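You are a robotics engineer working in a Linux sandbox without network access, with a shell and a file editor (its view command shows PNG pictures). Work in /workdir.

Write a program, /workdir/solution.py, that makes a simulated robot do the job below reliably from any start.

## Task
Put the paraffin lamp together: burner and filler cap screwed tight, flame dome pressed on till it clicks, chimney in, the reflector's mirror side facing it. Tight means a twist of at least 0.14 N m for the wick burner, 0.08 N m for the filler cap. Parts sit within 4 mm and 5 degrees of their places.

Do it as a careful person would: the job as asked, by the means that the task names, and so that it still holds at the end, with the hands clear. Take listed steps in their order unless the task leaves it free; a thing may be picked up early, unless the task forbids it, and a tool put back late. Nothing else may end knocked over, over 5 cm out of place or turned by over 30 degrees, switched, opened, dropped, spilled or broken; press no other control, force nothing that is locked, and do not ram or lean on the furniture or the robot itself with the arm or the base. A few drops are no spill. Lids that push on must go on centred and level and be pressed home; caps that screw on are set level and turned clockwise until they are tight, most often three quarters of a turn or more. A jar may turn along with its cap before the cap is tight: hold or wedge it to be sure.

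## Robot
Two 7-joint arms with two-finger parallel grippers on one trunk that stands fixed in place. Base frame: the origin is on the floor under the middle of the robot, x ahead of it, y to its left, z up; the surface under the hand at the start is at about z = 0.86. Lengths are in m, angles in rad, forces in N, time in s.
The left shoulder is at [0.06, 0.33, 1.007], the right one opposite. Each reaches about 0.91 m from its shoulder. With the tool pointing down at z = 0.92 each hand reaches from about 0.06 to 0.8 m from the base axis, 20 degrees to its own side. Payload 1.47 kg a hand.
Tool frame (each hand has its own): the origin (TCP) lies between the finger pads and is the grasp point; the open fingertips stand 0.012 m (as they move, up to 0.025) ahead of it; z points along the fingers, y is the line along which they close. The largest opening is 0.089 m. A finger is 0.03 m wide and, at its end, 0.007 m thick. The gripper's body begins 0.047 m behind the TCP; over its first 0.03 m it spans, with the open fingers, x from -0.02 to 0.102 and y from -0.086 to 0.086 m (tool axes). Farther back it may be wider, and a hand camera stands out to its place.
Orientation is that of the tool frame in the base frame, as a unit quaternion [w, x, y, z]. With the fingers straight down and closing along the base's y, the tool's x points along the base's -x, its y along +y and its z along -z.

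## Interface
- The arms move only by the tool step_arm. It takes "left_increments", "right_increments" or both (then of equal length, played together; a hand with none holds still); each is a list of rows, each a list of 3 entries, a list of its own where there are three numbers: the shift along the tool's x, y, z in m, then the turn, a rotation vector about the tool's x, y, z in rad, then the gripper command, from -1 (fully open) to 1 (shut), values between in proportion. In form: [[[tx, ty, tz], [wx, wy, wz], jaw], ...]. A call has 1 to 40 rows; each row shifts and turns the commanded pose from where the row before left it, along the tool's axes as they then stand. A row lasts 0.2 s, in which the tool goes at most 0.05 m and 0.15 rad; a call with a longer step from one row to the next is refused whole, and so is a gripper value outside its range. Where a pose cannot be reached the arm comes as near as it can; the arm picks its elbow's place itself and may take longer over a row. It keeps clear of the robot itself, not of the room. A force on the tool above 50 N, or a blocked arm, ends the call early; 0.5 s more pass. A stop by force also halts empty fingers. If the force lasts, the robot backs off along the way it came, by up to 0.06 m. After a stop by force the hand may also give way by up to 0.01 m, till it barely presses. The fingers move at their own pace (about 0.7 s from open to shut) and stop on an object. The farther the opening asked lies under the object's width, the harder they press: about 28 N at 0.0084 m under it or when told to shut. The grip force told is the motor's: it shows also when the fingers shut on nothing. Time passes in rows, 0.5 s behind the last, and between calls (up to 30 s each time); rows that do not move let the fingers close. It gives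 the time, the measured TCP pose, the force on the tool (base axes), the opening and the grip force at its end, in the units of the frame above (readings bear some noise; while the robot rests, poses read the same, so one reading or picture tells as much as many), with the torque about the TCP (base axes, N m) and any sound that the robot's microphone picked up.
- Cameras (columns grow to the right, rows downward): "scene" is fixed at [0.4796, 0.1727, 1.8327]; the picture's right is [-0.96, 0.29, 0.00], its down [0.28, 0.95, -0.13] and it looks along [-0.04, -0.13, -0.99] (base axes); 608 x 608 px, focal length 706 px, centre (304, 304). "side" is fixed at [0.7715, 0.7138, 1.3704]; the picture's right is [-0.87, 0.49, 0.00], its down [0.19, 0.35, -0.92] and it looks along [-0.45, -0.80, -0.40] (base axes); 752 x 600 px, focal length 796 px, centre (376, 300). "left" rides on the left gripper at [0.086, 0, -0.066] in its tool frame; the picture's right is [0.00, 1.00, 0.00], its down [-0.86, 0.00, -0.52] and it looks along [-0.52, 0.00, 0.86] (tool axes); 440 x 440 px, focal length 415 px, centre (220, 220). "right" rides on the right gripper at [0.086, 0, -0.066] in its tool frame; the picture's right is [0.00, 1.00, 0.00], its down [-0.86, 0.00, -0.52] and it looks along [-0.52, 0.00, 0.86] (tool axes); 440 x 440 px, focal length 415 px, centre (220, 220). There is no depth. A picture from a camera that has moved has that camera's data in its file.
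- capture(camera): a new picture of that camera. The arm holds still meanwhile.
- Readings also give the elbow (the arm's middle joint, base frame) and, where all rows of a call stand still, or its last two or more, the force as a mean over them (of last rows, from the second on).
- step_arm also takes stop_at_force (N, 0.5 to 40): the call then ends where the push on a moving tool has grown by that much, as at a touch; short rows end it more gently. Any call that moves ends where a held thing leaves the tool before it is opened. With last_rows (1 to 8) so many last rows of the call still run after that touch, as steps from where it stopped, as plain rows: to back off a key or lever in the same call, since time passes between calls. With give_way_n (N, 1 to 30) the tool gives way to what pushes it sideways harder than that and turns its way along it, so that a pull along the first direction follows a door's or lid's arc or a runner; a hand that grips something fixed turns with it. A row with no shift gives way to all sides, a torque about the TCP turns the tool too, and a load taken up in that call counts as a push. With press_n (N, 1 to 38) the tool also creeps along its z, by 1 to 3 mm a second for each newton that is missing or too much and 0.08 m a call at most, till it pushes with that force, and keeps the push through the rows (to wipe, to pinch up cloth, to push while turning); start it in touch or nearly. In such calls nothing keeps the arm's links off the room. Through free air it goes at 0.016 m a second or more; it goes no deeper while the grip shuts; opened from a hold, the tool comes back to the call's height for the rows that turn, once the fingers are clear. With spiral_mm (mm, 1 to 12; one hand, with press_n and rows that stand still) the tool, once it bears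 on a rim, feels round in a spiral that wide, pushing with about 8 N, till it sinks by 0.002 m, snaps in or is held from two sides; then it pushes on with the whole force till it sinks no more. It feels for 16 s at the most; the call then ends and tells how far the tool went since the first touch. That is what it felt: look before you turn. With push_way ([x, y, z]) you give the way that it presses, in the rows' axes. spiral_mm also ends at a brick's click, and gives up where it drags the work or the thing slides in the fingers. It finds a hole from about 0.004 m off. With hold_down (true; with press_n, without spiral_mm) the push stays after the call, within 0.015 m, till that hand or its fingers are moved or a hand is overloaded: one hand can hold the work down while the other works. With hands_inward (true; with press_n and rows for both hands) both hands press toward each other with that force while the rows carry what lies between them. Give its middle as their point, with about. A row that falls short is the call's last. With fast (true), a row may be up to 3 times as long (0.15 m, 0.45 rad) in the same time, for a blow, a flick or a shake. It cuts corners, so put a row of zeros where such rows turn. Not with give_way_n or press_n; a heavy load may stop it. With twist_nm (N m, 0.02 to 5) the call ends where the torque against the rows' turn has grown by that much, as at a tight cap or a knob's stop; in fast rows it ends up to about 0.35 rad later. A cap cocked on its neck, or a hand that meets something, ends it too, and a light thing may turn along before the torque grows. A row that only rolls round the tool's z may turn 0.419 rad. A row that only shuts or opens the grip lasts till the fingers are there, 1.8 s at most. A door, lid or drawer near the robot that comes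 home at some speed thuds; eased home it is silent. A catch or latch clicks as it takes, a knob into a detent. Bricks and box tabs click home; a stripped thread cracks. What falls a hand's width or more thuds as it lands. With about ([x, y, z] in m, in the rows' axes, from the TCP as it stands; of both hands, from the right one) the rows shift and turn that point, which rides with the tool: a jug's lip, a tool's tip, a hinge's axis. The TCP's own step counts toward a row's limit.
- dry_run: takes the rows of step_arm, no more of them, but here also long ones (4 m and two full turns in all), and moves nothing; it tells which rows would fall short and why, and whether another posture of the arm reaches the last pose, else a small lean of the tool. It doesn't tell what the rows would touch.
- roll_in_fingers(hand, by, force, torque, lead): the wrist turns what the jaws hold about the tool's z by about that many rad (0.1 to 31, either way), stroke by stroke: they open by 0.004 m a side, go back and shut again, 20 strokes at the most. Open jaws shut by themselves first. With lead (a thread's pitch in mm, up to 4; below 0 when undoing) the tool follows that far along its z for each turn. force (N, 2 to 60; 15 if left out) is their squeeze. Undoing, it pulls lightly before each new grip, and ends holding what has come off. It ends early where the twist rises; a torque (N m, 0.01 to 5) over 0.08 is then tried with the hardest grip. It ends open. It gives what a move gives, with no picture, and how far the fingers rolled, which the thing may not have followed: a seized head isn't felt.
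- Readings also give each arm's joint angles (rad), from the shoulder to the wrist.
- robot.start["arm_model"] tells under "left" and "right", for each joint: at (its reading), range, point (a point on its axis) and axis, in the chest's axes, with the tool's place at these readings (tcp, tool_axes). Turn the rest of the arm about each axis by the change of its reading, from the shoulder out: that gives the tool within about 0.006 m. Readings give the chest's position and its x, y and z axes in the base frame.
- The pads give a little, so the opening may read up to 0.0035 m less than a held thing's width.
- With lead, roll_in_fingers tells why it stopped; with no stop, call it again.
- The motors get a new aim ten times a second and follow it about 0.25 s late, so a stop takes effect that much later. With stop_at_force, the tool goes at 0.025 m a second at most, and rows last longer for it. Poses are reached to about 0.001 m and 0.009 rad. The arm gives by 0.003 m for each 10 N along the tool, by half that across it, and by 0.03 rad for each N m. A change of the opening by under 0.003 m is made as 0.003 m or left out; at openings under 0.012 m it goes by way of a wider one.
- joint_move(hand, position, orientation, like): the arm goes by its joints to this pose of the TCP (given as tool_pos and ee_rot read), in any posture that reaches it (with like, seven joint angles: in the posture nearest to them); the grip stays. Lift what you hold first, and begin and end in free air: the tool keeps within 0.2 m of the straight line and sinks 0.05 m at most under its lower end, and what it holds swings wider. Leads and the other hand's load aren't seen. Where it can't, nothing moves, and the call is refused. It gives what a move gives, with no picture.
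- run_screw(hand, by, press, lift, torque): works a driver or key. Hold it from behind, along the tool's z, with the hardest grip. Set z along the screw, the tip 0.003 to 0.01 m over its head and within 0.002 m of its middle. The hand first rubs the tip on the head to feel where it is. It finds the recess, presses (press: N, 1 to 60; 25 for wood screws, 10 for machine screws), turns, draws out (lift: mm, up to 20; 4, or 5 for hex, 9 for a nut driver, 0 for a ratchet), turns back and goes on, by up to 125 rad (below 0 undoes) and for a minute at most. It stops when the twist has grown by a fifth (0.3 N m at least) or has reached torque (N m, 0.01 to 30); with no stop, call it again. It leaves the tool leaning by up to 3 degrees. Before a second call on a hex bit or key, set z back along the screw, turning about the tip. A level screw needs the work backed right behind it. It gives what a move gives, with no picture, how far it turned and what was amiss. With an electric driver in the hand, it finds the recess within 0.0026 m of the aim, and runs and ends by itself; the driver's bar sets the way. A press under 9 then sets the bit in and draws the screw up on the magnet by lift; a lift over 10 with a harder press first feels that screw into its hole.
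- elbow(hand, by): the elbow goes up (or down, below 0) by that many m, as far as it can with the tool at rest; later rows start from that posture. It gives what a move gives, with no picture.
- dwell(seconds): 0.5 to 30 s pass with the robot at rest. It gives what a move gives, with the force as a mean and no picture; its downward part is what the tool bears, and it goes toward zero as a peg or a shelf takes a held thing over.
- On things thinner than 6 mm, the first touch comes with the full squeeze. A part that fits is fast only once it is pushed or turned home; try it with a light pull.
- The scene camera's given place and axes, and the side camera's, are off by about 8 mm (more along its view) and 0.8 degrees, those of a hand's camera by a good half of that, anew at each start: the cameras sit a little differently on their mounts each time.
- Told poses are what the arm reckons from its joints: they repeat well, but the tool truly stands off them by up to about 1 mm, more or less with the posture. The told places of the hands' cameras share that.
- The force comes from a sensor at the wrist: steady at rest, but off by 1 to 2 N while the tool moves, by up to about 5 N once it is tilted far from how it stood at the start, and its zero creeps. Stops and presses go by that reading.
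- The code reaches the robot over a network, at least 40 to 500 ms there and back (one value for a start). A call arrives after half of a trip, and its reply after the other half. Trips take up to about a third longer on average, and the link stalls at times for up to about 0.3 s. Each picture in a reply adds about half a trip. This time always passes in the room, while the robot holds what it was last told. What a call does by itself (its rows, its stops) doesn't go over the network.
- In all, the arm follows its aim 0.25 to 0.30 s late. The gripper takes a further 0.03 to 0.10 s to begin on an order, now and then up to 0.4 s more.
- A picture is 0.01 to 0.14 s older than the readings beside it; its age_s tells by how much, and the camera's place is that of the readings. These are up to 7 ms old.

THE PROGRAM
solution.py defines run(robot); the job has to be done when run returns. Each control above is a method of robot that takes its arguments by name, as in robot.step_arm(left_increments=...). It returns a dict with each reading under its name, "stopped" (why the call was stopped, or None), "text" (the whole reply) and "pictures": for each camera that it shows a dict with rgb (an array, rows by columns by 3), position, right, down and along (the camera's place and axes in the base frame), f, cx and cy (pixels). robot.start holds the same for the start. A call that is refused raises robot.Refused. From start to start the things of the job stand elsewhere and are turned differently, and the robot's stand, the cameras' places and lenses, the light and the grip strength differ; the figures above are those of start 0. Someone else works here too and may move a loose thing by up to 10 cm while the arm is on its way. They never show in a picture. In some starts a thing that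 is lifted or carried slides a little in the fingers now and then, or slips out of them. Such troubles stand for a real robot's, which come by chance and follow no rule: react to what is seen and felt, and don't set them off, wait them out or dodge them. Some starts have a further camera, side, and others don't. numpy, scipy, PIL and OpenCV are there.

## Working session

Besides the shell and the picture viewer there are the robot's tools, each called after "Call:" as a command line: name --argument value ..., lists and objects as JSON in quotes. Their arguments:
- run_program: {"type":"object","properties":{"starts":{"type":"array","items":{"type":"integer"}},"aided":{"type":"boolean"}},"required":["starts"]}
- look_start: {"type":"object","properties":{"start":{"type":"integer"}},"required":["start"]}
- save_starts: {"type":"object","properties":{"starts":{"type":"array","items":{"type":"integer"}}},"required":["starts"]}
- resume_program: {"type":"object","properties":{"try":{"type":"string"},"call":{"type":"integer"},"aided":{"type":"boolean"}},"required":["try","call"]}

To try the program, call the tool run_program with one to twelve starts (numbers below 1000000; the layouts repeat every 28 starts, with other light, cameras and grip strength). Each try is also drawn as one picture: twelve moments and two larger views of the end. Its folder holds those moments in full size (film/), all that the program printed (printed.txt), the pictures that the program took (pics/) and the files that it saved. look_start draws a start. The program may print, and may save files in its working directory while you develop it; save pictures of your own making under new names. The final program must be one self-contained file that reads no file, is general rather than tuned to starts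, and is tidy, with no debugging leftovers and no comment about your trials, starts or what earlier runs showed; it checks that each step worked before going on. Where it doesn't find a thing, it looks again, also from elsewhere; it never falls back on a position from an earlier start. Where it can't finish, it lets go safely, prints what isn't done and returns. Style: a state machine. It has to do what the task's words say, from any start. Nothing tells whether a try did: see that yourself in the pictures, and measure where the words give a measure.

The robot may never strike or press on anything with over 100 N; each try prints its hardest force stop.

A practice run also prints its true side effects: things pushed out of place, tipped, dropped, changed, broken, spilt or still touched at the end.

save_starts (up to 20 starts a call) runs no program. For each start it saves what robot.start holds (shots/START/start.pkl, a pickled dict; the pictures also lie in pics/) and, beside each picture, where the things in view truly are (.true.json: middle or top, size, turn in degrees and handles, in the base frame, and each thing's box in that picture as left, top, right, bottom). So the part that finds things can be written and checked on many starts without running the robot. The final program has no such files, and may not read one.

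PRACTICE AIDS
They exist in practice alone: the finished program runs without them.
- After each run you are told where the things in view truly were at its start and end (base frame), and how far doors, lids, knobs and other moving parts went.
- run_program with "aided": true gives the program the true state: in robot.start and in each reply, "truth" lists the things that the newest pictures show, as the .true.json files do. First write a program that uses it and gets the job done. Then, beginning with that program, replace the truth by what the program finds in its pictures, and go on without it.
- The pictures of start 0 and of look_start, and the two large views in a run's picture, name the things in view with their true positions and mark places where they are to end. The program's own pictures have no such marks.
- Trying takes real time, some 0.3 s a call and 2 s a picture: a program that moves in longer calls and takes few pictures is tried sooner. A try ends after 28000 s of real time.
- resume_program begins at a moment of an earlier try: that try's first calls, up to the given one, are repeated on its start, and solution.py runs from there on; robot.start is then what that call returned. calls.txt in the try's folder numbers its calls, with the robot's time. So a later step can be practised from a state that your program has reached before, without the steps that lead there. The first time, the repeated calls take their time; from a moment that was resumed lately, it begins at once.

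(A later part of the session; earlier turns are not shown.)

Call:
run_program --starts '[51,52,53,54,60,61,62,64]' --aided true

```text
start 51: the program ran to its end; ended at 1236 s after 620 calls; force stops 0; side effects: none; picture: runs/019_start51/film.png
truly, at the start (base frame, m): lamp chimney middle [0.5, 0.234, 0.954], turned 81.0 degrees; lamp reflector middle [0.645, 0.18, 0.95], turned -90.0 degrees; filler cap middle [0.587, 0.156, 0.881], turned -8.0 degrees; wick burner middle [0.646, -0.129, 0.898], turned 52.0 degrees; flame dome middle [0.69, 0.065, 0.887], turned 94.0 degrees; lamp tank middle [0.547, 0.025, 0.913], turned -90.0 degrees; lamp board middle [0.572, 0.025, 0.88], turned -90.0 degrees
truly, at the end (base frame, m): lamp chimney middle [0.548, 0.024, 1.04], turned 66.0 degrees; lamp reflector middle [0.529, 0.14, 0.879], turned -111.0 degrees; filler cap middle [0.547, -0.035, 0.936], turned -160.0 degrees; wick burner middle [0.55, 0.025, 0.954], turned 133.0 degrees; flame dome middle [0.548, 0.023, 0.973], turned 177.0 degrees
truly, parts that move: nut cracker lever turns from -75 (shut) to 4 (open) degrees: -75 at the start, -75 to -75 on the way, -75 at the end; pressing cup slides from 0 (shut) to 82 (open) mm: -0 at the start, -0 to -0 on the way, -0 at the end; filter tap turns from 0 (shut) to 90 (open) degrees: 0 at the start, 0 to 0 on the way, 0 at the end; soda maker head turns from 0 (shut) to 80 (open) degrees: 80 at the start, 80 to 80 on the way, 80 at the end
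Setback: the wick burner slipped out.
Setback: the filler cap slipped out.
Setback: the flame dome slipped out.
Setback: the chimney slipped out.
Setback: the reflector slipped out.
Setback: the fingers missed the reflector.
Setback: no hand can get at the reflector.
Setback: no hand can get at the reflector.
Setback: no hand can get at the reflector.
Setback: no hand can get at the reflector.
Setback: no hand can get at the reflector.
Setback: no hand can get at the reflector.
Setback: no hand can get at the reflector.
Not done: reflector.

start 52: the program ran to its end; ended at 1012 s after 510 calls; force stops 0; side effects: none; picture: runs/019_start52/film.png
truly, at the start (base frame, m): lamp chimney middle [0.311, 0.132, 0.886], turned -96.0 degrees; lamp reflector middle [0.645, 0.13, 0.95], turned -90.0 degrees; filler cap middle [0.65, -0.22, 0.881], turned -96.0 degrees; wick burner middle [0.551, 0.149, 0.898], turned -119.0 degrees; flame dome middle [0.558, -0.222, 0.887], turned -117.0 degrees; lamp tank middle [0.547, -0.025, 0.913], turned -90.0 degrees; lamp board middle [0.572, -0.025, 0.88], turned -90.0 degrees
truly, at the end (base frame, m): lamp chimney middle [0.547, -0.025, 1.04], turned -180.0 degrees; lamp reflector middle [0.602, -0.027, 1.004], turned -91.0 degrees; filler cap middle [0.546, -0.083, 0.936], turned -106.0 degrees; wick burner middle [0.548, -0.027, 0.954], turned 31.0 degrees; flame dome middle [0.547, -0.025, 0.973], turned 179.0 degrees
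truly, parts that move: nut cracker lever turns from -75 (shut) to 4 (open) degrees: -75 at the start, -75 to -75 on the way, -75 at the end; pressing cup slides from 0 (shut) to 82 (open) mm: -0 at the start, -0 to -0 on the way, -0 at the end; filter tap turns from 0 (shut) to 90 (open) degrees: 0 at the start, 0 to 0 on the way, 0 at the end
Setback: the wick burner slipped out.
Setback: the filler cap slipped out.
Setback: the flame dome slipped out.
Setback: the chimney slipped out.
The lamp is together.

start 53: the program ran to its end; ended at 1359 s after 763 calls; force stops 0; side effects: none; picture: runs/019_start53/film.png
truly, at the start (base frame, m): lamp chimney middle [0.479, 0.115, 0.954], turned 87.0 degrees; lamp reflector middle [0.595, 0.13, 0.95], turned -90.0 degrees; filler cap middle [0.594, -0.259, 0.875], turned 29.0 degrees; wick burner middle [0.378, -0.224, 0.892], turned 101.0 degrees; flame dome middle [0.622, -0.025, 0.887], turned 108.0 degrees; lamp tank middle [0.497, -0.025, 0.913], turned -90.0 degrees; lamp board middle [0.522, -0.025, 0.88], turned -90.0 degrees
truly, at the end (base frame, m): lamp chimney middle [0.479, 0.115, 0.954], turned 87.0 degrees; lamp reflector middle [0.661, 0.139, 0.876], turned 55.0 degrees; filler cap middle [0.498, -0.083, 0.936], turned 49.0 degrees; wick burner middle [0.247, 0.023, 0.885], turned -153.0 degrees; flame dome middle [0.622, -0.025, 0.887], turned 108.0 degrees
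truly, parts that move: nut cracker lever turns from -75 (shut) to 4 (open) degrees: -75 at the start, -75 to -75 on the way, -75 at the end; filter tap turns from 0 (shut) to 90 (open) degrees: 0 at the start, 0 to 0 on the way, 0 at the end; soda maker head turns from 0 (shut) to 80 (open) degrees: 80 at the start, 80 to 80 on the way, 80 at the end; gas button slides from 0 (shut) to 5 (open) mm: -0 at the start, -0 to -0 on the way, -0 at the end; grind screw turns from 0 (shut) to 60 (open) degrees: 0 at the start, 0 to 0 on the way, 0 at the end
Setback: the wick burner slipped out.
Setback: the right arm refused a move.
Setback: the right arm refused a move.
Setback: the right arm refused a move.
Setback: the right arm refused a move.
Setback: the right arm refused a move.
Setback: the right arm refused a move.
Setback: the filler cap slipped out.
Setback: the reflector has been moved.
Setback: the reflector slipped out.
Setback: the fingers missed the reflector.
Setback: no hand can get at the reflector.
Setback: no hand can get at the reflector.
Setback: no hand can get at the reflector.
Setback: no hand can get at the reflector.
Setback: no hand can get at the reflector.
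Setback: no hand can get at the reflector.
Not done: wick burner, flame dome, chimney, reflector.

start 54: the program ran to its end; ended at 2208 s after 1094 calls; force stops 0; side effects: none; picture: runs/019_start54/film.png
truly, at the start (base frame, m): lamp chimney middle [0.508, 0.289, 0.886], turned 178.0 degrees; lamp reflector middle [0.645, 0.08, 0.95], turned -90.0 degrees; filler cap middle [0.705, -0.107, 0.875], turned 155.0 degrees; wick burner middle [0.493, -0.267, 0.898], turned -103.0 degrees; flame dome middle [0.663, -0.257, 0.887], turned -89.0 degrees; lamp tank middle [0.547, -0.075, 0.913], turned -90.0 degrees; lamp board middle [0.572, -0.075, 0.88], turned -90.0 degrees
truly, at the end (base frame, m): lamp chimney middle [0.548, -0.075, 1.04], turned 117.0 degrees; lamp reflector middle [0.604, -0.075, 1.004], turned -91.0 degrees; filler cap middle [0.512, -0.409, 0.874], turned -102.0 degrees; wick burner middle [0.551, -0.074, 0.954], turned 111.0 degrees; flame dome middle [0.548, -0.075, 0.973], turned -119.0 degrees
truly, parts that move: nut cracker lever turns from -75 (shut) to 4 (open) degrees: -75 at the start, -75 to -75 on the way, -75 at the end; filter tap turns from 0 (shut) to 90 (open) degrees: 0 at the start, 0 to 0 on the way, 0 at the end; grind screw turns from 0 (shut) to 60 (open) degrees: 0 at the start, 0 to 0 on the way, 0 at the end; pressing cup slides from 0 (shut) to 82 (open) mm: -0 at the start, -0 to -0 on the way, -0 at the end; middle table drawer slides from 0 (shut) to 312 (open) mm: 0 at the start, 0 to 0 on the way, 0 at the end
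Setback: the wick burner slipped out.
Setback: the wick burner is not to be found.
Setback: the wick burner is not to be found.
Setback: the wick burner is not to be found.
Setback: the wick burner is not to be found.
Setback: the wick burner is not to be found.
Setback: the filler cap slipped out.
Setback: no hand can get at the filler cap.
Setback: no hand can get at the filler cap.
Setback: no hand can get at the filler cap.
Setback: no hand can get at the filler cap.
Setback: no hand can get at the filler cap.
Setback: no hand can get at the filler cap.
Setback: no hand can get at the filler cap.
Setback: no hand can get at the filler cap.
Setback: the flame dome slipped out.
Setback: the chimney slipped out.
Setback: the reflector slipped out.
Not done: filler cap.

start 60: the program ran to its end; ended at 1244 s after 660 calls; force stops 0; side effects: pecan was pushed out of place; picture: runs/019_start60/film.png
truly, at the start (base frame, m): lamp chimney middle [0.459, -0.178, 0.954], turned -5.0 degrees; lamp reflector middle [0.645, 0.13, 0.95], turned -90.0 degrees; filler cap middle [0.485, 0.112, 0.881], turned -13.0 degrees; wick burner middle [0.716, -0.122, 0.892], turned -7.0 degrees; flame dome middle [0.708, -0.215, 0.881], turned 19.0 degrees; lamp tank middle [0.547, -0.025, 0.913], turned -90.0 degrees; lamp board middle [0.572, -0.025, 0.88], turned -90.0 degrees
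truly, at the end (base frame, m): lamp chimney middle [0.549, -0.024, 1.04], turned 32.0 degrees; lamp reflector middle [0.697, 0.109, 0.891], turned -85.0 degrees; filler cap middle [0.547, -0.083, 0.936], turned 11.0 degrees; wick burner middle [0.55, -0.023, 0.954], turned 123.0 degrees; flame dome middle [0.548, -0.025, 0.973], turned 69.0 degrees
truly, parts that move: nut cracker lever turns from -75 (shut) to 4 (open) degrees: -75 at the start, -75 to -75 on the way, -75 at the end; pressing cup slides from 0 (shut) to 82 (open) mm: -0 at the start, -0 to -0 on the way, -0 at the end; filter tap turns from 0 (shut) to 90 (open) degrees: 0 at the start, 0 to 0 on the way, 0 at the end
Setback: the wick burner slipped out.
Setback: the filler cap slipped out.
Setback: the flame dome slipped out.
Setback: the chimney slipped out.
Setback: the reflector slipped out.
Setback: no hand can get at the reflector.
Setback: no hand can get at the reflector.
Setback: no hand can get at the reflector.
Setback: no hand can get at the reflector.
Setback: no hand can get at the reflector.
Setback: no hand can get at the reflector.
Setback: no hand can get at the reflector.
Setback: no hand can get at the reflector.
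Not done: reflector.

start 61: the program ran to its end; ended at 1226 s after 586 calls; force stops 0; side effects: none; picture: runs/019_start61/film.png
truly, at the start (base frame, m): lamp chimney middle [0.499, 0.42, 0.887], turned -168.0 degrees; lamp reflector middle [0.595, 0.23, 0.95], turned -90.0 degrees; filler cap middle [0.655, 0.062, 0.875], turned -110.0 degrees; wick burner middle [0.607, -0.06, 0.898], turned -123.0 degrees; flame dome middle [0.573, -0.144, 0.887], turned 0.0 degrees; lamp tank middle [0.497, 0.075, 0.913], turned -90.0 degrees; lamp board middle [0.522, 0.075, 0.88], turned -90.0 degrees; wiping cloth middle [0.493, -0.383, 0.863], its own corners [[0.415, -0.299, 0.866], [0.41, -0.456, 0.863], [0.567, -0.463, 0.865], [0.572, -0.306, 0.863]], 100% lying open; mug middle [0.636, -0.347, 0.906], turned -70.0 degrees; soda bottle middle [0.76, -0.1, 0.96], turned -90.0 degrees
truly, at the end (base frame, m): lamp chimney middle [0.498, 0.074, 1.04], turned -147.0 degrees; lamp reflector middle [0.311, 0.084, 0.867], turned -47.0 degrees; filler cap middle [0.588, 0.007, 0.881], turned -36.0 degrees; wick burner middle [0.496, 0.074, 0.954], turned -80.0 degrees; flame dome middle [0.498, 0.074, 0.973], turned -100.0 degrees; lamp tank middle [0.498, 0.074, 0.913], turned -90.0 degrees; lamp board middle [0.522, 0.075, 0.88], turned -90.0 degrees
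truly, parts that move: nut cracker lever turns from -75 (shut) to 4 (open) degrees: -75 at the start, -75 to -75 on the way, -75 at the end; pressing cup slides from 0 (shut) to 82 (open) mm: -0 at the start, -0 to -0 on the way, -0 at the end
Setback: the wick burner slipped out.
Setback: the wick burner has been moved.
Setback: the filler cap slipped out.
Setback: no clear way for the right arm.
Setback: no clear way for the right arm.
Setback: no clear way for the right arm.
Setback: no clear way for the right arm.
Setback: no clear way for the right arm.
Setback: no clear way for the right arm.
Setback: no clear way for the right arm.
Setback: no clear way for the right arm.
Setback: the flame dome slipped out.
Setback: the chimney slipped out.
Setback: the chimney slipped out.
Setback: the reflector slipped out.
Setback: the reflector slipped out.
Setback: no clear way for the right arm.
Setback: no clear way for the right arm.
Setback: no clear way for the right arm.
Setback: no clear way for the right arm.
Setback: no clear way for the right arm.
Setback: no clear way for the right arm.
Setback: no clear way for the right arm.
Setback: no clear way for the right arm.
Setback: no clear way for the right arm.
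Setback: no clear way for the right arm.
Setback: no clear way for the right arm.
Not done: filler cap, reflector.

start 62: the program ran to its end; ended at 1268 s after 650 calls; force stops 0; side effects: none; picture: runs/019_start62/film.png
truly, at the start (base frame, m): lamp chimney middle [0.457, 0.149, 0.954], turned 77.0 degrees; lamp reflector middle [0.645, 0.13, 0.95], turned -90.0 degrees; filler cap middle [0.484, -0.18, 0.881], turned 25.0 degrees; wick burner middle [0.508, -0.27, 0.886], turned -69.0 degrees; flame dome middle [0.663, -0.16, 0.887], turned 58.0 degrees; coffee caddy middle [0.615, 0.52, 0.903], turned -90.0 degrees; lamp tank middle [0.547, -0.025, 0.913], turned -90.0 degrees; lamp board middle [0.572, -0.025, 0.88], turned -90.0 degrees
truly, at the end (base frame, m): lamp chimney middle [0.548, -0.025, 1.04], turned 75.0 degrees; lamp reflector middle [0.603, -0.026, 1.004], turned -91.0 degrees; filler cap middle [0.546, -0.083, 0.936], turned 95.0 degrees; wick burner middle [0.549, -0.023, 0.954], turned 151.0 degrees; flame dome middle [0.548, -0.025, 0.973], turned 41.0 degrees
truly, parts that move: nut cracker lever turns from -75 (shut) to 4 (open) degrees: -75 at the start, -75 to -75 on the way, -75 at the end; filter tap turns from 0 (shut) to 90 (open) degrees: 0 at the start, 0 to 0 on the way, 0 at the end
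Setback: the wick burner slipped out.
Setback: the filler cap slipped out.
Setback: the fingers missed the filler cap.
Setback: the flame dome slipped out.
Setback: the chimney slipped out.
Setback: the reflector slipped out.
The lamp is together.

start 64: the program ran to its end; ended at 1264 s after 596 calls; force stops 0; side effects: none; picture: runs/019_start64/film.png
truly, at the start (base frame, m): lamp chimney middle [0.536, 0.337, 0.954], turned 19.0 degrees; lamp reflector middle [0.645, 0.28, 0.95], turned -90.0 degrees; filler cap middle [0.628, 0.015, 0.881], turned -70.0 degrees; wick burner middle [0.581, -0.091, 0.898], turned -53.0 degrees; flame dome middle [0.677, 0.002, 0.887], turned 88.0 degrees; lamp tank middle [0.547, 0.125, 0.913], turned -90.0 degrees; lamp board middle [0.572, 0.125, 0.88], turned -90.0 degrees; wiping cloth middle [0.543, -0.333, 0.863], its own corners [[0.465, -0.249, 0.866], [0.46, -0.406, 0.863], [0.617, -0.414, 0.865], [0.622, -0.256, 0.863]], 100% lying open
truly, at the end (base frame, m): lamp chimney middle [0.548, 0.122, 1.04], turned 35.0 degrees; lamp reflector middle [0.724, 0.146, 0.873], turned 168.0 degrees; filler cap middle [0.548, 0.065, 0.936], turned -64.0 degrees; wick burner middle [0.549, 0.12, 0.954], turned 15.0 degrees; flame dome middle [0.548, 0.123, 0.973], turned -127.0 degrees
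truly, parts that move: nut cracker lever turns from -75 (shut) to 4 (open) degrees: -75 at the start, -75 to -75 on the way, -75 at the end; pressing cup slides from 0 (shut) to 82 (open) mm: -0 at the start, -0 to -0 on the way, -0 at the end
Setback: the wick burner has been moved.
Setback: the wick burner slipped out.
Setback: the filler cap slipped out.
Setback: the flame dome slipped out.
Setback: the chimney slipped out.
Setback: the reflector slipped out.
Setback: the hand met something on its way to the reflector.
Setback: the hand met something on its way to the reflector.
Setback: the hand met something on its way to the reflector.
Setback: the hand met something on its way to the reflector.
Setback: the hand met something on its way to the reflector.
Setback: the hand met something on its way to the reflector.
Setback: the hand met something on its way to the reflector.
Setback: the hand met something on its way to the reflector.
Not done: reflector.
```

```bash
cd /workdir; ls; wc -l src/*; cat build.py
```

```text
build.py
pics
runs
shots
solution.py
src
start0
tools
work
   245 src/10_geometry.py
   117 src/15_gripper.py
   177 src/20_shapes.py
    99 src/30_bench.py
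   182 src/40_vision.py
    42 src/42_colours.py
    95 src/45_search.py
   306 src/50_rig.py
   284 src/55_eyes.py
   114 src/60_planner.py
   320 src/70_job.py
  1981 total
import sys,glob,re
parts=[open(f).read().strip('\n') for f in sorted(glob.glob('/workdir/src/*.py'))]
code='\n\n\n'.join(parts)+'\n'
if len(sys.argv)>1:
    job=code[code.index('    # States'):]
    states=[n for n in re.findall(r'    def (\w+)\(self\):',job) if n not in('goal','is_tight_fit')]
    code+=f'\n_STOP = {sys.argv[1]}\n_STATES = {states}\n'+open('/workdir/work/devwrap.py').read()
open('/workdir/solution.py','w').write(code); compile(code,'s','exec'); print(code.count('\n'),'lines')
```

```bash
cd /workdir; cat src/70_job*
```

```text
# --------------------------------------------------------------------------
# The job
# --------------------------------------------------------------------------

class Job:
    """The state machine: each state is a method that returns the next one, or raises Trouble."""
    SETBACKS = 9
    TOUCH, RESISTS = 4.0, 0.1
    FEELERS = [STILL] + [yaw(angle)[:3, 0] * 1.9 * MM for angle in circle(6)[[0, 3, 1, 4, 2, 5]]]

    def __init__(self, robot):
        self.bench = Bench()
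        self.rig = Rig(robot, self.bench)
        self.eyes, self.planner = Eyes(self.rig, self.bench), Planner(self.rig, self.bench)
        self.part = self.hand = self.plan = self.spot = None
        self.way_out = []
        self.setbacks, self.tries = Counter(), 0

    def run(self):
        state = self.calibrate
        while state:
            try:
                state = state()
            except Trouble as trouble:
                print(f"Setback: {trouble}.")
                self.setbacks[self.part] += 1
                state = self.report if self.setbacks[self.part] > self.SETBACKS + 3 else self.recover

    def remaining(self):
        """The parts that are still to be done and can be."""
        given_up = [part for part in self.bench.parts if self.setbacks[part] >= self.SETBACKS]
        return [part for part in self.bench.parts if not part.done and part not in given_up and part.host not in given_up]

    def goal(self):
        return self.part.place() if self.spot is None else self.spot

    def is_tight_fit(self):
        """Whether the part goes to its seat or its stand, not just down on a level spot."""
        return self.spot is None or any(np.allclose(self.spot, stand) for stand in self.bench.stands(self.part))

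    def park(self):
        for hand in sorted(HANDS, key=lambda hand: hand == self.hand):
            self.rig.park(hand)

    def back_out(self):
        while self.way_out:
            self.rig.slide(self.hand, self.way_out.pop())

    def leave(self, hand):
        """Opens the fingers a little and draws the hand back."""
        rig = self.rig
        if rig.load[hand]:
            rig.unload(hand)
        rig.relax(hand, max(rig.width(hand) + DROP_GAP + 0.5 * MM, 0.015))
        rig.slide(hand, rig.aim[hand] @ shift(0, 0, -Planner.STANDOFF))

    def come_to(self, hand, posture, opening):
        self.hand = hand
        self.rig.come_to(hand, posture, opening)

    def go_in(self, tool):
        """From a standoff, feels the way in to a pose at the part."""
        rig, hand = self.rig, self.hand
        rig.slide(hand, tool @ shift(0, 0, -Planner.STANDOFF))
        self.way_out = [rig.aim[hand]]
        if rig.slide(hand, tool, 0.005, self.TOUCH + 1) and norm(rig.tool(hand)[:3, 3] - tool[:3, 3]) > 2.5 * MM:
            raise Trouble(f"the hand met something on its way to the {self.part.name}")

    # States: finding and choosing

    def calibrate(self):
        self.park()
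        self.eyes.calibrate()
        return self.survey

    def survey(self):
        if any(self.rig.load.values()):
            return self.set_down
        wanted = self.remaining()
        if not wanted:
            return self.finish
        self.part = part = wanted[0]
        self.park()
        self.bench.wary = True
        self.eyes.survey(wanted)
        for other in wanted:
            if other.pose is None and (other is part or not self.setbacks[other]) and not self.eyes.search(other):
                self.part = other
                raise Trouble(f"the {other.name} is not to be found")
        self.bench.wary = False
        self.bench.clutter.rebuild(self.bench.things())
        sideways, height, angle = part.misfit(part.pose, part.place())
        if part.mounted or (sideways < 2.5 * MM and height < 2.5 * MM and angle < 0.06):
            part.mounted, part.pose = True, part.place()
            return self.fasten
        return self.choose

    def choose(self):
        part, bench, views = self.part, self.bench, []
        for trust in (1, 1, 1, 0.9, 0.5):
            bench.clutter.rebuild(bench.things(), trust)
            self.plan = self.planner.plan(part) or (self.planner.clearing(part) if trust < 1 else None)
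            if self.plan:
                return self.pick
            if trust == 1 and not any(self.rig.load.values()):
                with contextlib.suppress(Blocked):
                    views.append(self.eyes.visit(part, part.pose, 0.3, views, slopes=(25, 40, 55)))
        raise Trouble(f"no hand can get at the {part.name}")

    # States: moving a part

    def pick(self):
        rig, (_, hand, part, grasp, move, self.spot) = self.rig, self.plan
        self.come_to(hand, move.joints[0], grasp.width + PICK_GAP)
        offset = self.eyes.confirm(part, hand)
        if offset is None:
            part.lost = True
            raise Trouble(f"the {part.name} has been moved")
        closing = move.path[2][:3, 1]
        offset = (offset @ closing) * closing * [1, 1, 0]
        part.pose = shift(offset) @ part.pose
        self.go_in(shift(offset) @ move.path[2])
        rig.grip(hand, 0)
        if abs(rig.width(hand) - grasp.width) > min(5 * MM, 0.8 * grasp.width):
            rig.grip(hand, grasp.width + PICK_GAP)
            part.lost = True
            raise Trouble(f"the fingers missed the {part.name}")
        if part.held:
            self.leave(OTHER[hand])
        part.pose = rig.tool(hand) @ inv(grasp.pose)
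        rig.hold(hand, part, grasp.width)
        self.way_out = [shift(Planner.RISE * UP) @ rig.aim[hand]]
        self.back_out()
        self.tries = 0
        return self.carry if part is self.part else self.hold_aside

    def hold_aside(self):
        """Keeps a neighbour out of the way while the other hand fetches the part."""
        self.rig.park(self.hand)
        return self.choose

    def carry(self):
        move = self.planner.put(self.hand, self.goal())
        if not move:
            raise Trouble(f"the {self.part.name} cannot be set down as it is held")
        self.come_to(self.hand, move.joints[-1], 0)
        if self.goal()[2, 3] >= Planner.MEETING[2, 3]:
            return self.choose
        self.part.hint = self.goal()
        return self.align if self.is_tight_fit() else self.lower

    def align(self):
        part = self.part
        self.eyes.measure_load(self.hand, part.host if self.spot is None else self.bench.board)
        if self.spot is not None:
            self.spot, = self.bench.stands(part)
        sideways, _, angle = part.misfit(part.pose, self.goal())
        self.tries += 1
        if self.tries > 4:
            raise Trouble(f"the {part.name} does not go in")
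        return self.carry if sideways > 0.012 or angle > 0.15 else self.lower

    def lower(self):
        """Lowers the part by touch. On a rim it tries again a little to each side; too deep, it has missed."""
        rig, hand, part, goal = self.rig, self.hand, self.part, self.goal()
        if part.is_round:
            goal = shift(goal[:3, 3]) @ swing(part.pose[:3, 2], goal[:3, 2]) @ shift(-part.pose[:3, 3]) @ part.pose
        tool = goal @ rig.load[hand].grasp.pose
        self.way_out, hover, rig.clicked = [shift(Planner.RISE * UP) @ tool], Planner.RISE - 0.005, False
        for offset in self.FEELERS:
            rig.slide(hand, shift(offset + hover * UP) @ tool)
            rig.slide(hand, shift(offset - 6 * MM * UP) @ tool, 0.003, self.TOUCH)
            height = rig.tool(hand)[2, 3] - tool[2, 3]
            if self.is_tight_fit() and height < -(2 + self.tries) * MM and not rig.clicked:
                break
            if height < (3.8 * MM if self.is_tight_fit() else 0.015):
                return self.release
            hover = height + 3.5 * MM
        self.back_out()
        return self.align

    def release(self):
        """Lets go. A stop at a spot counts as a setback, so that a part is not moved about for ever."""
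        rig, part, self.way_out = self.rig, self.part, []
        self.leave(self.hand)
        if self.spot is not None:
            part.lost = True
            self.setbacks[part] += 1
            return self.survey
        part.mounted, part.fastened = True, part.clicks and rig.clicked
        part.pose = part.place()
        return self.fasten

    # States: fastening

    def fasten(self):
        if self.part.fastened:
            return self.check
        return self.screw if self.part.thread else self.press if self.part.clicks else self.check

    def stand_over(self, tip, width, gap):
        """Brings a hand over the mounted part; gives the pose at the part and the turn that is free from there."""
        part, bench = self.part, self.bench
        stroke = self.planner.stroke(part, tip, width, gap)
        if not stroke:
            raise Trouble(f"there is no room to fasten the {part.name}")
        self.come_to(stroke.hand, stroke.joints, width + gap)
        before = part.pose
        bench.move_tank(self.eyes.follow(bench.tank, [self.eyes.look(stroke.hand)]))
        offset = (part.pose - before)[:3, 3] * [1, 1, 0]
        if norm(offset) > 0.01:
            raise Trouble("the tank has been moved")
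        return shift(offset) @ stroke.tool, stroke.span

    def screw(self):
        """Runs the thread down stroke by stroke until it resists, then tightens it by the measured twist."""
        rig, part, thread, width = self.rig, self.part, self.part.thread, self.part.grasps[0].width
        top, span = self.stand_over(thread.tip, width, DROP_GAP)
        self.go_in(top)
        hand, push, turned, twist = self.hand, shift(5 * MM * UP), 0.0, 0.0

        def sunk(angle):
            return min(angle * PITCH / (2 * np.pi), part.travel) * UP

        while turned < 30 and twist < thread.aim:
            rig.wind_back(hand, top @ shift(sunk(turned)), width + DROP_GAP)
            zero, angle = rig.torque(hand)[2], 0.0
            if twist < self.RESISTS:
                angle = rig.wind(hand, push[:3, 3], span, self.RESISTS)
            else:
                rig.grip(hand, 0)
            for _ in range(40):
                if angle > span - 0.02 or twist >= thread.aim:
                    break
                angle += 0.022
                rig.slide(hand, top @ shift(sunk(turned + angle)) @ push @ yaw(angle))
                twist = rig.torque(hand)[2] - zero
            turned += angle
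        self.way_out = []
        self.leave(hand)
        if twist < 1.4 * thread.needed:
            raise Trouble(f"the {part.name} does not get tight")
        part.fastened, part.pose = True, part.host.pose @ part.seat
        return self.check

    def press(self):
        """Presses on the dome with the fingertips, harder step by step, until it clicks."""
        rig, part = self.rig, self.part
        top, _ = self.stand_over(part.points[:, 2].max() + 4 * MM, 0.008, 0.0)
        self.go_in(top)
        hand = self.hand
        zero = rig.force(hand)[2]
        for depth in np.arange(0.008, 0.05, 0.003):
            rig.rows(hand, [((inv(rig.aim[hand]) @ top @ shift(depth * UP))[:3, 3], STILL, 0.008)])
            if rig.clicked or rig.force(hand)[2] - zero > 40:
                break
        part.fastened = rig.clicked
        self.back_out()
        if not part.fastened:
            part.lost = True
            raise Trouble(f"the {part.name} did not click")
        return self.check

    def check(self):
        part = self.part
        seen = self.eyes.measure_seated(part)
        sideways, height, angle = part.misfit(part.pose, part.host.pose @ part.seat)
        if seen and sideways < 3.5 * MM and height < 3 * MM and angle < 0.085:
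            part.done = True
            return self.survey
        part.lost, part.fastened = not part.fastened, False
        raise Trouble(f"the {part.name} does not sit right")

    # States: ending

    def recover(self):
        """Takes the hand back out of the trouble."""
        rig, hand = self.rig, self.hand
        if not self.eyes.palettes:
            return self.calibrate if self.setbacks[None] < 3 else self.finish
        if hand and not rig.load[hand] and rig.jaws[hand] == 0:
            rig.relax(hand, max(rig.width(hand) + DROP_GAP, 0.015))
        self.back_out()
        return self.survey

    def set_down(self):
        """Finds a place for a part that is still held."""
        self.hand = hand = self.hand if self.rig.load[self.hand] else OTHER[self.hand]
        self.part = part = self.rig.load[hand].part
        if self.setbacks[part] > self.SETBACKS:
            return self.let_go
        self.tries, as_held = 0, part.resting(shift(-part.pose[:3, 3]) @ part.pose)
        spots = self.planner.rests(part) + [shift(spot) @ as_held for spot in self.bench.free_spots(part)]
        for self.spot in spots[self.setbacks[part] // 3:]:
            if self.planner.put(hand, self.spot):
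                return self.carry
        return self.let_go

    def let_go(self):
        """The last resort: lowers the load straight down until it rests on something, and opens the fingers."""
        rig, hand = self.rig, self.hand
        self.way_out, width = [rig.aim[hand]], rig.width(hand)
        rig.slide(hand, shift((TABLE - self.part.cloud()[:, 2].min() - 0.01) * UP) @ rig.aim[hand], 0.005, self.TOUCH)
        rig.unload(hand)
        self.part.hint, self.part.pose = self.part.pose, None
        rig.grip(hand, width + PICK_GAP)
        self.back_out()
        return self.survey

    def finish(self):
        self.park()
        return self.report

    def report(self):
        missing = [part.name for part in self.bench.parts if not part.done]
        print("Not done: " + ", ".join(missing) + "." if missing else "The lamp is together.")


def run(robot):
    Job(robot).run()
```

```bash
cd /workdir; cat src/60_planner*
```

```text
# --------------------------------------------------------------------------
# Choosing grasps
# --------------------------------------------------------------------------

Plan = namedtuple("Plan", "cost hand part grasp pick spot")
Stroke = namedtuple("Stroke", "cost hand tool span joints")


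class Planner:
    """A move's path runs from a standoff in to the part (index 2), and from there straight up."""
    STANDOFF, RISE = 0.06, 0.045
    DETOUR = 3.0
    MEETING = shift(0.38, 0, 1.0)

    def __init__(self, rig, bench):
        self.rig, self.bench = rig, bench

    def path(self, tools):
        back = [tools @ shift(0, 0, -share * self.STANDOFF) for share in (1, 0.5, 0)]
        return np.stack(back + [shift(share * self.RISE * UP) @ tools for share in (0.5, 1)], -3)

    def options(self, hand, part, pose, grasps, gap, alone=True):
        """The easiest move for each of the numbered grasps that can be made with the part at this pose."""
        spins, best = np.array([yaw(spin) for spin in part.spins]), {}
        for width in {grasp.width for grasp in grasps.values()}:
            numbers = [number for number, grasp in grasps.items() if grasp.width == width]
            tools = np.vstack([pose @ spins @ grasps[number].pose for number in numbers])
            clear = self.rig.hand_room(hand, tools, width, skip=[part], alone=alone) > 1.5 * MM
            moves = self.rig.moves(hand, self.path(tools[clear]), width + gap, [part], alone)
            for number, move in zip(np.repeat(numbers, len(spins))[clear], moves):
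                if move and (number not in best or move.cost < best[number].cost):
                    best[number] = move
        return best

    def pairs(self, hand, part, picks, puts, spot=None):
        return [Plan(picks[n].cost + puts[n].cost + part.grasps[n].cost, hand, part, part.grasps[n], picks[n], spot)
                for n in picks if n in puts]

    def picks(self, hand, part):
        grasps = {} if self.rig.load[hand] else dict(enumerate(part.grasps))
        return self.options(hand, part, part.pose, grasps, PICK_GAP, alone=not part.held)

    def rests(self, part):
        """Poses in which the part could be set down for a new grasp."""
        spots = self.bench.free_spots(part)
        return self.bench.stands(part) + [shift(spot) @ rest for spot in spots for rest in part.steady]

    def meetings(self, part):
        """Poses in which one hand could offer the reflector to the other."""
        return [] if part.is_round or part.held else [shift(0, y, 0) @ self.MEETING @ yaw(way)
                                                      for y in (0, -0.15, 0.15) for way in circle(8)]

    def plan(self, part):
        """The best way to bring the part to its seat, or to a spot from which it can get there, or else just nearer.

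        The seat takes both hands, one of them to look.
        """
        every, picks = dict(enumerate(part.grasps)), {hand: self.picks(hand, part) for hand in HANDS}
        if not any(picks.values()):
            return None
        seats = {hand: self.options(hand, part, part.place(), every, DROP_GAP) for hand in HANDS}
        plans = [plan for hand in HANDS if part.held or not self.rig.load[OTHER[hand]]
                 for plan in self.pairs(hand, part, picks[hand], seats[hand])]
        if cheapest(plans) and cheapest(plans).cost < 2 * self.DETOUR:
            return cheapest(plans)
        for spot in self.meetings(part) + self.rests(part):
            there = cheapest([plan for hand in HANDS for plan in self.pairs(hand, part, picks[hand], self.options(
                hand, part, spot, {n: every[n] for n in picks[hand]}, DROP_GAP), spot)])
            if there:
                onward = cheapest([plan for hand in HANDS for plan in self.pairs(hand, part, self.options(
                    hand, part, spot, {n: every[n] for n in seats[hand]}, PICK_GAP), seats[hand])])
                rest = onward.cost if onward else there.cost + 10 * self.DETOUR
                plans.append(there._replace(cost=max(there.cost, rest) + self.DETOUR))
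            if len(plans) > 3 and cheapest(plans).cost < 2 * self.DETOUR:
                break
        return cheapest(plans)

    def clearing(self, part):
        """A way for one hand to lift a neighbour out of the way, so that the other hand can get at the part."""
        plans = []
        for other, hand in itertools.product(self.bench.parts, HANDS):
            if other is not part and other.pose is not None and not other.mounted and not any(self.rig.load.values()):
                other.held = True
                freed = set(self.picks(OTHER[hand], part))
                other.held = False
                picks = self.picks(hand, other) if freed and freed - set(self.picks(OTHER[hand], part)) else {}
                plans += self.pairs(hand, other, picks, picks)
        return cheapest(plans)

    def put(self, hand, pose):
        """The move that sets the hand's load down in this pose, if there is one."""
        part, grasp = self.rig.load[hand]
        return self.options(hand, part, pose, {0: grasp}, DROP_GAP).get(0)

    def stroke(self, part, tip, width, gap):
        """The widest free turn of a hand that stands over the part with its fingertips at this height."""
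        grasp, strokes = Grasp(shift(0, 0, tip + fingertip(width)) @ pitch(np.pi), width, 0.0), []
        rolls = np.linspace(-2.3, 2.3, 93)
        for hand in HANDS:
            for move in self.options(hand, part, part.pose, {0: grasp}, gap).values():
                tools = move.path[2] @ np.array([yaw(roll - move.joints[2, 6]) for roll in rolls])
                lowest = shift(0, 0, part.host.pose[2, 3] + part.seat[2, 3] - part.pose[2, 3]) @ tools
                room = np.min([self.rig.hand_room(hand, poses, width + gap, skip=[part], alone=True)
                               for poses in (lowest, shift(self.STANDOFF / 2 * UP) @ tools)], axis=0)
                arcs, count = ndimage.label(room > 1.5 * MM)
                if count:
                    first, last = np.flatnonzero(arcs == np.bincount(arcs)[1:].argmax() + 1)[[0, -1]]
                    span, joints = rolls[last] - rolls[first], np.r_[move.joints[0, :6], rolls[first]]
                    strokes.append(Stroke(move.cost + 1 / (span + 0.01), hand, tools[first], span, joints))
        return cheapest(strokes)


def cheapest(choices):
    return min(choices, key=lambda choice: choice.cost, default=None)
```

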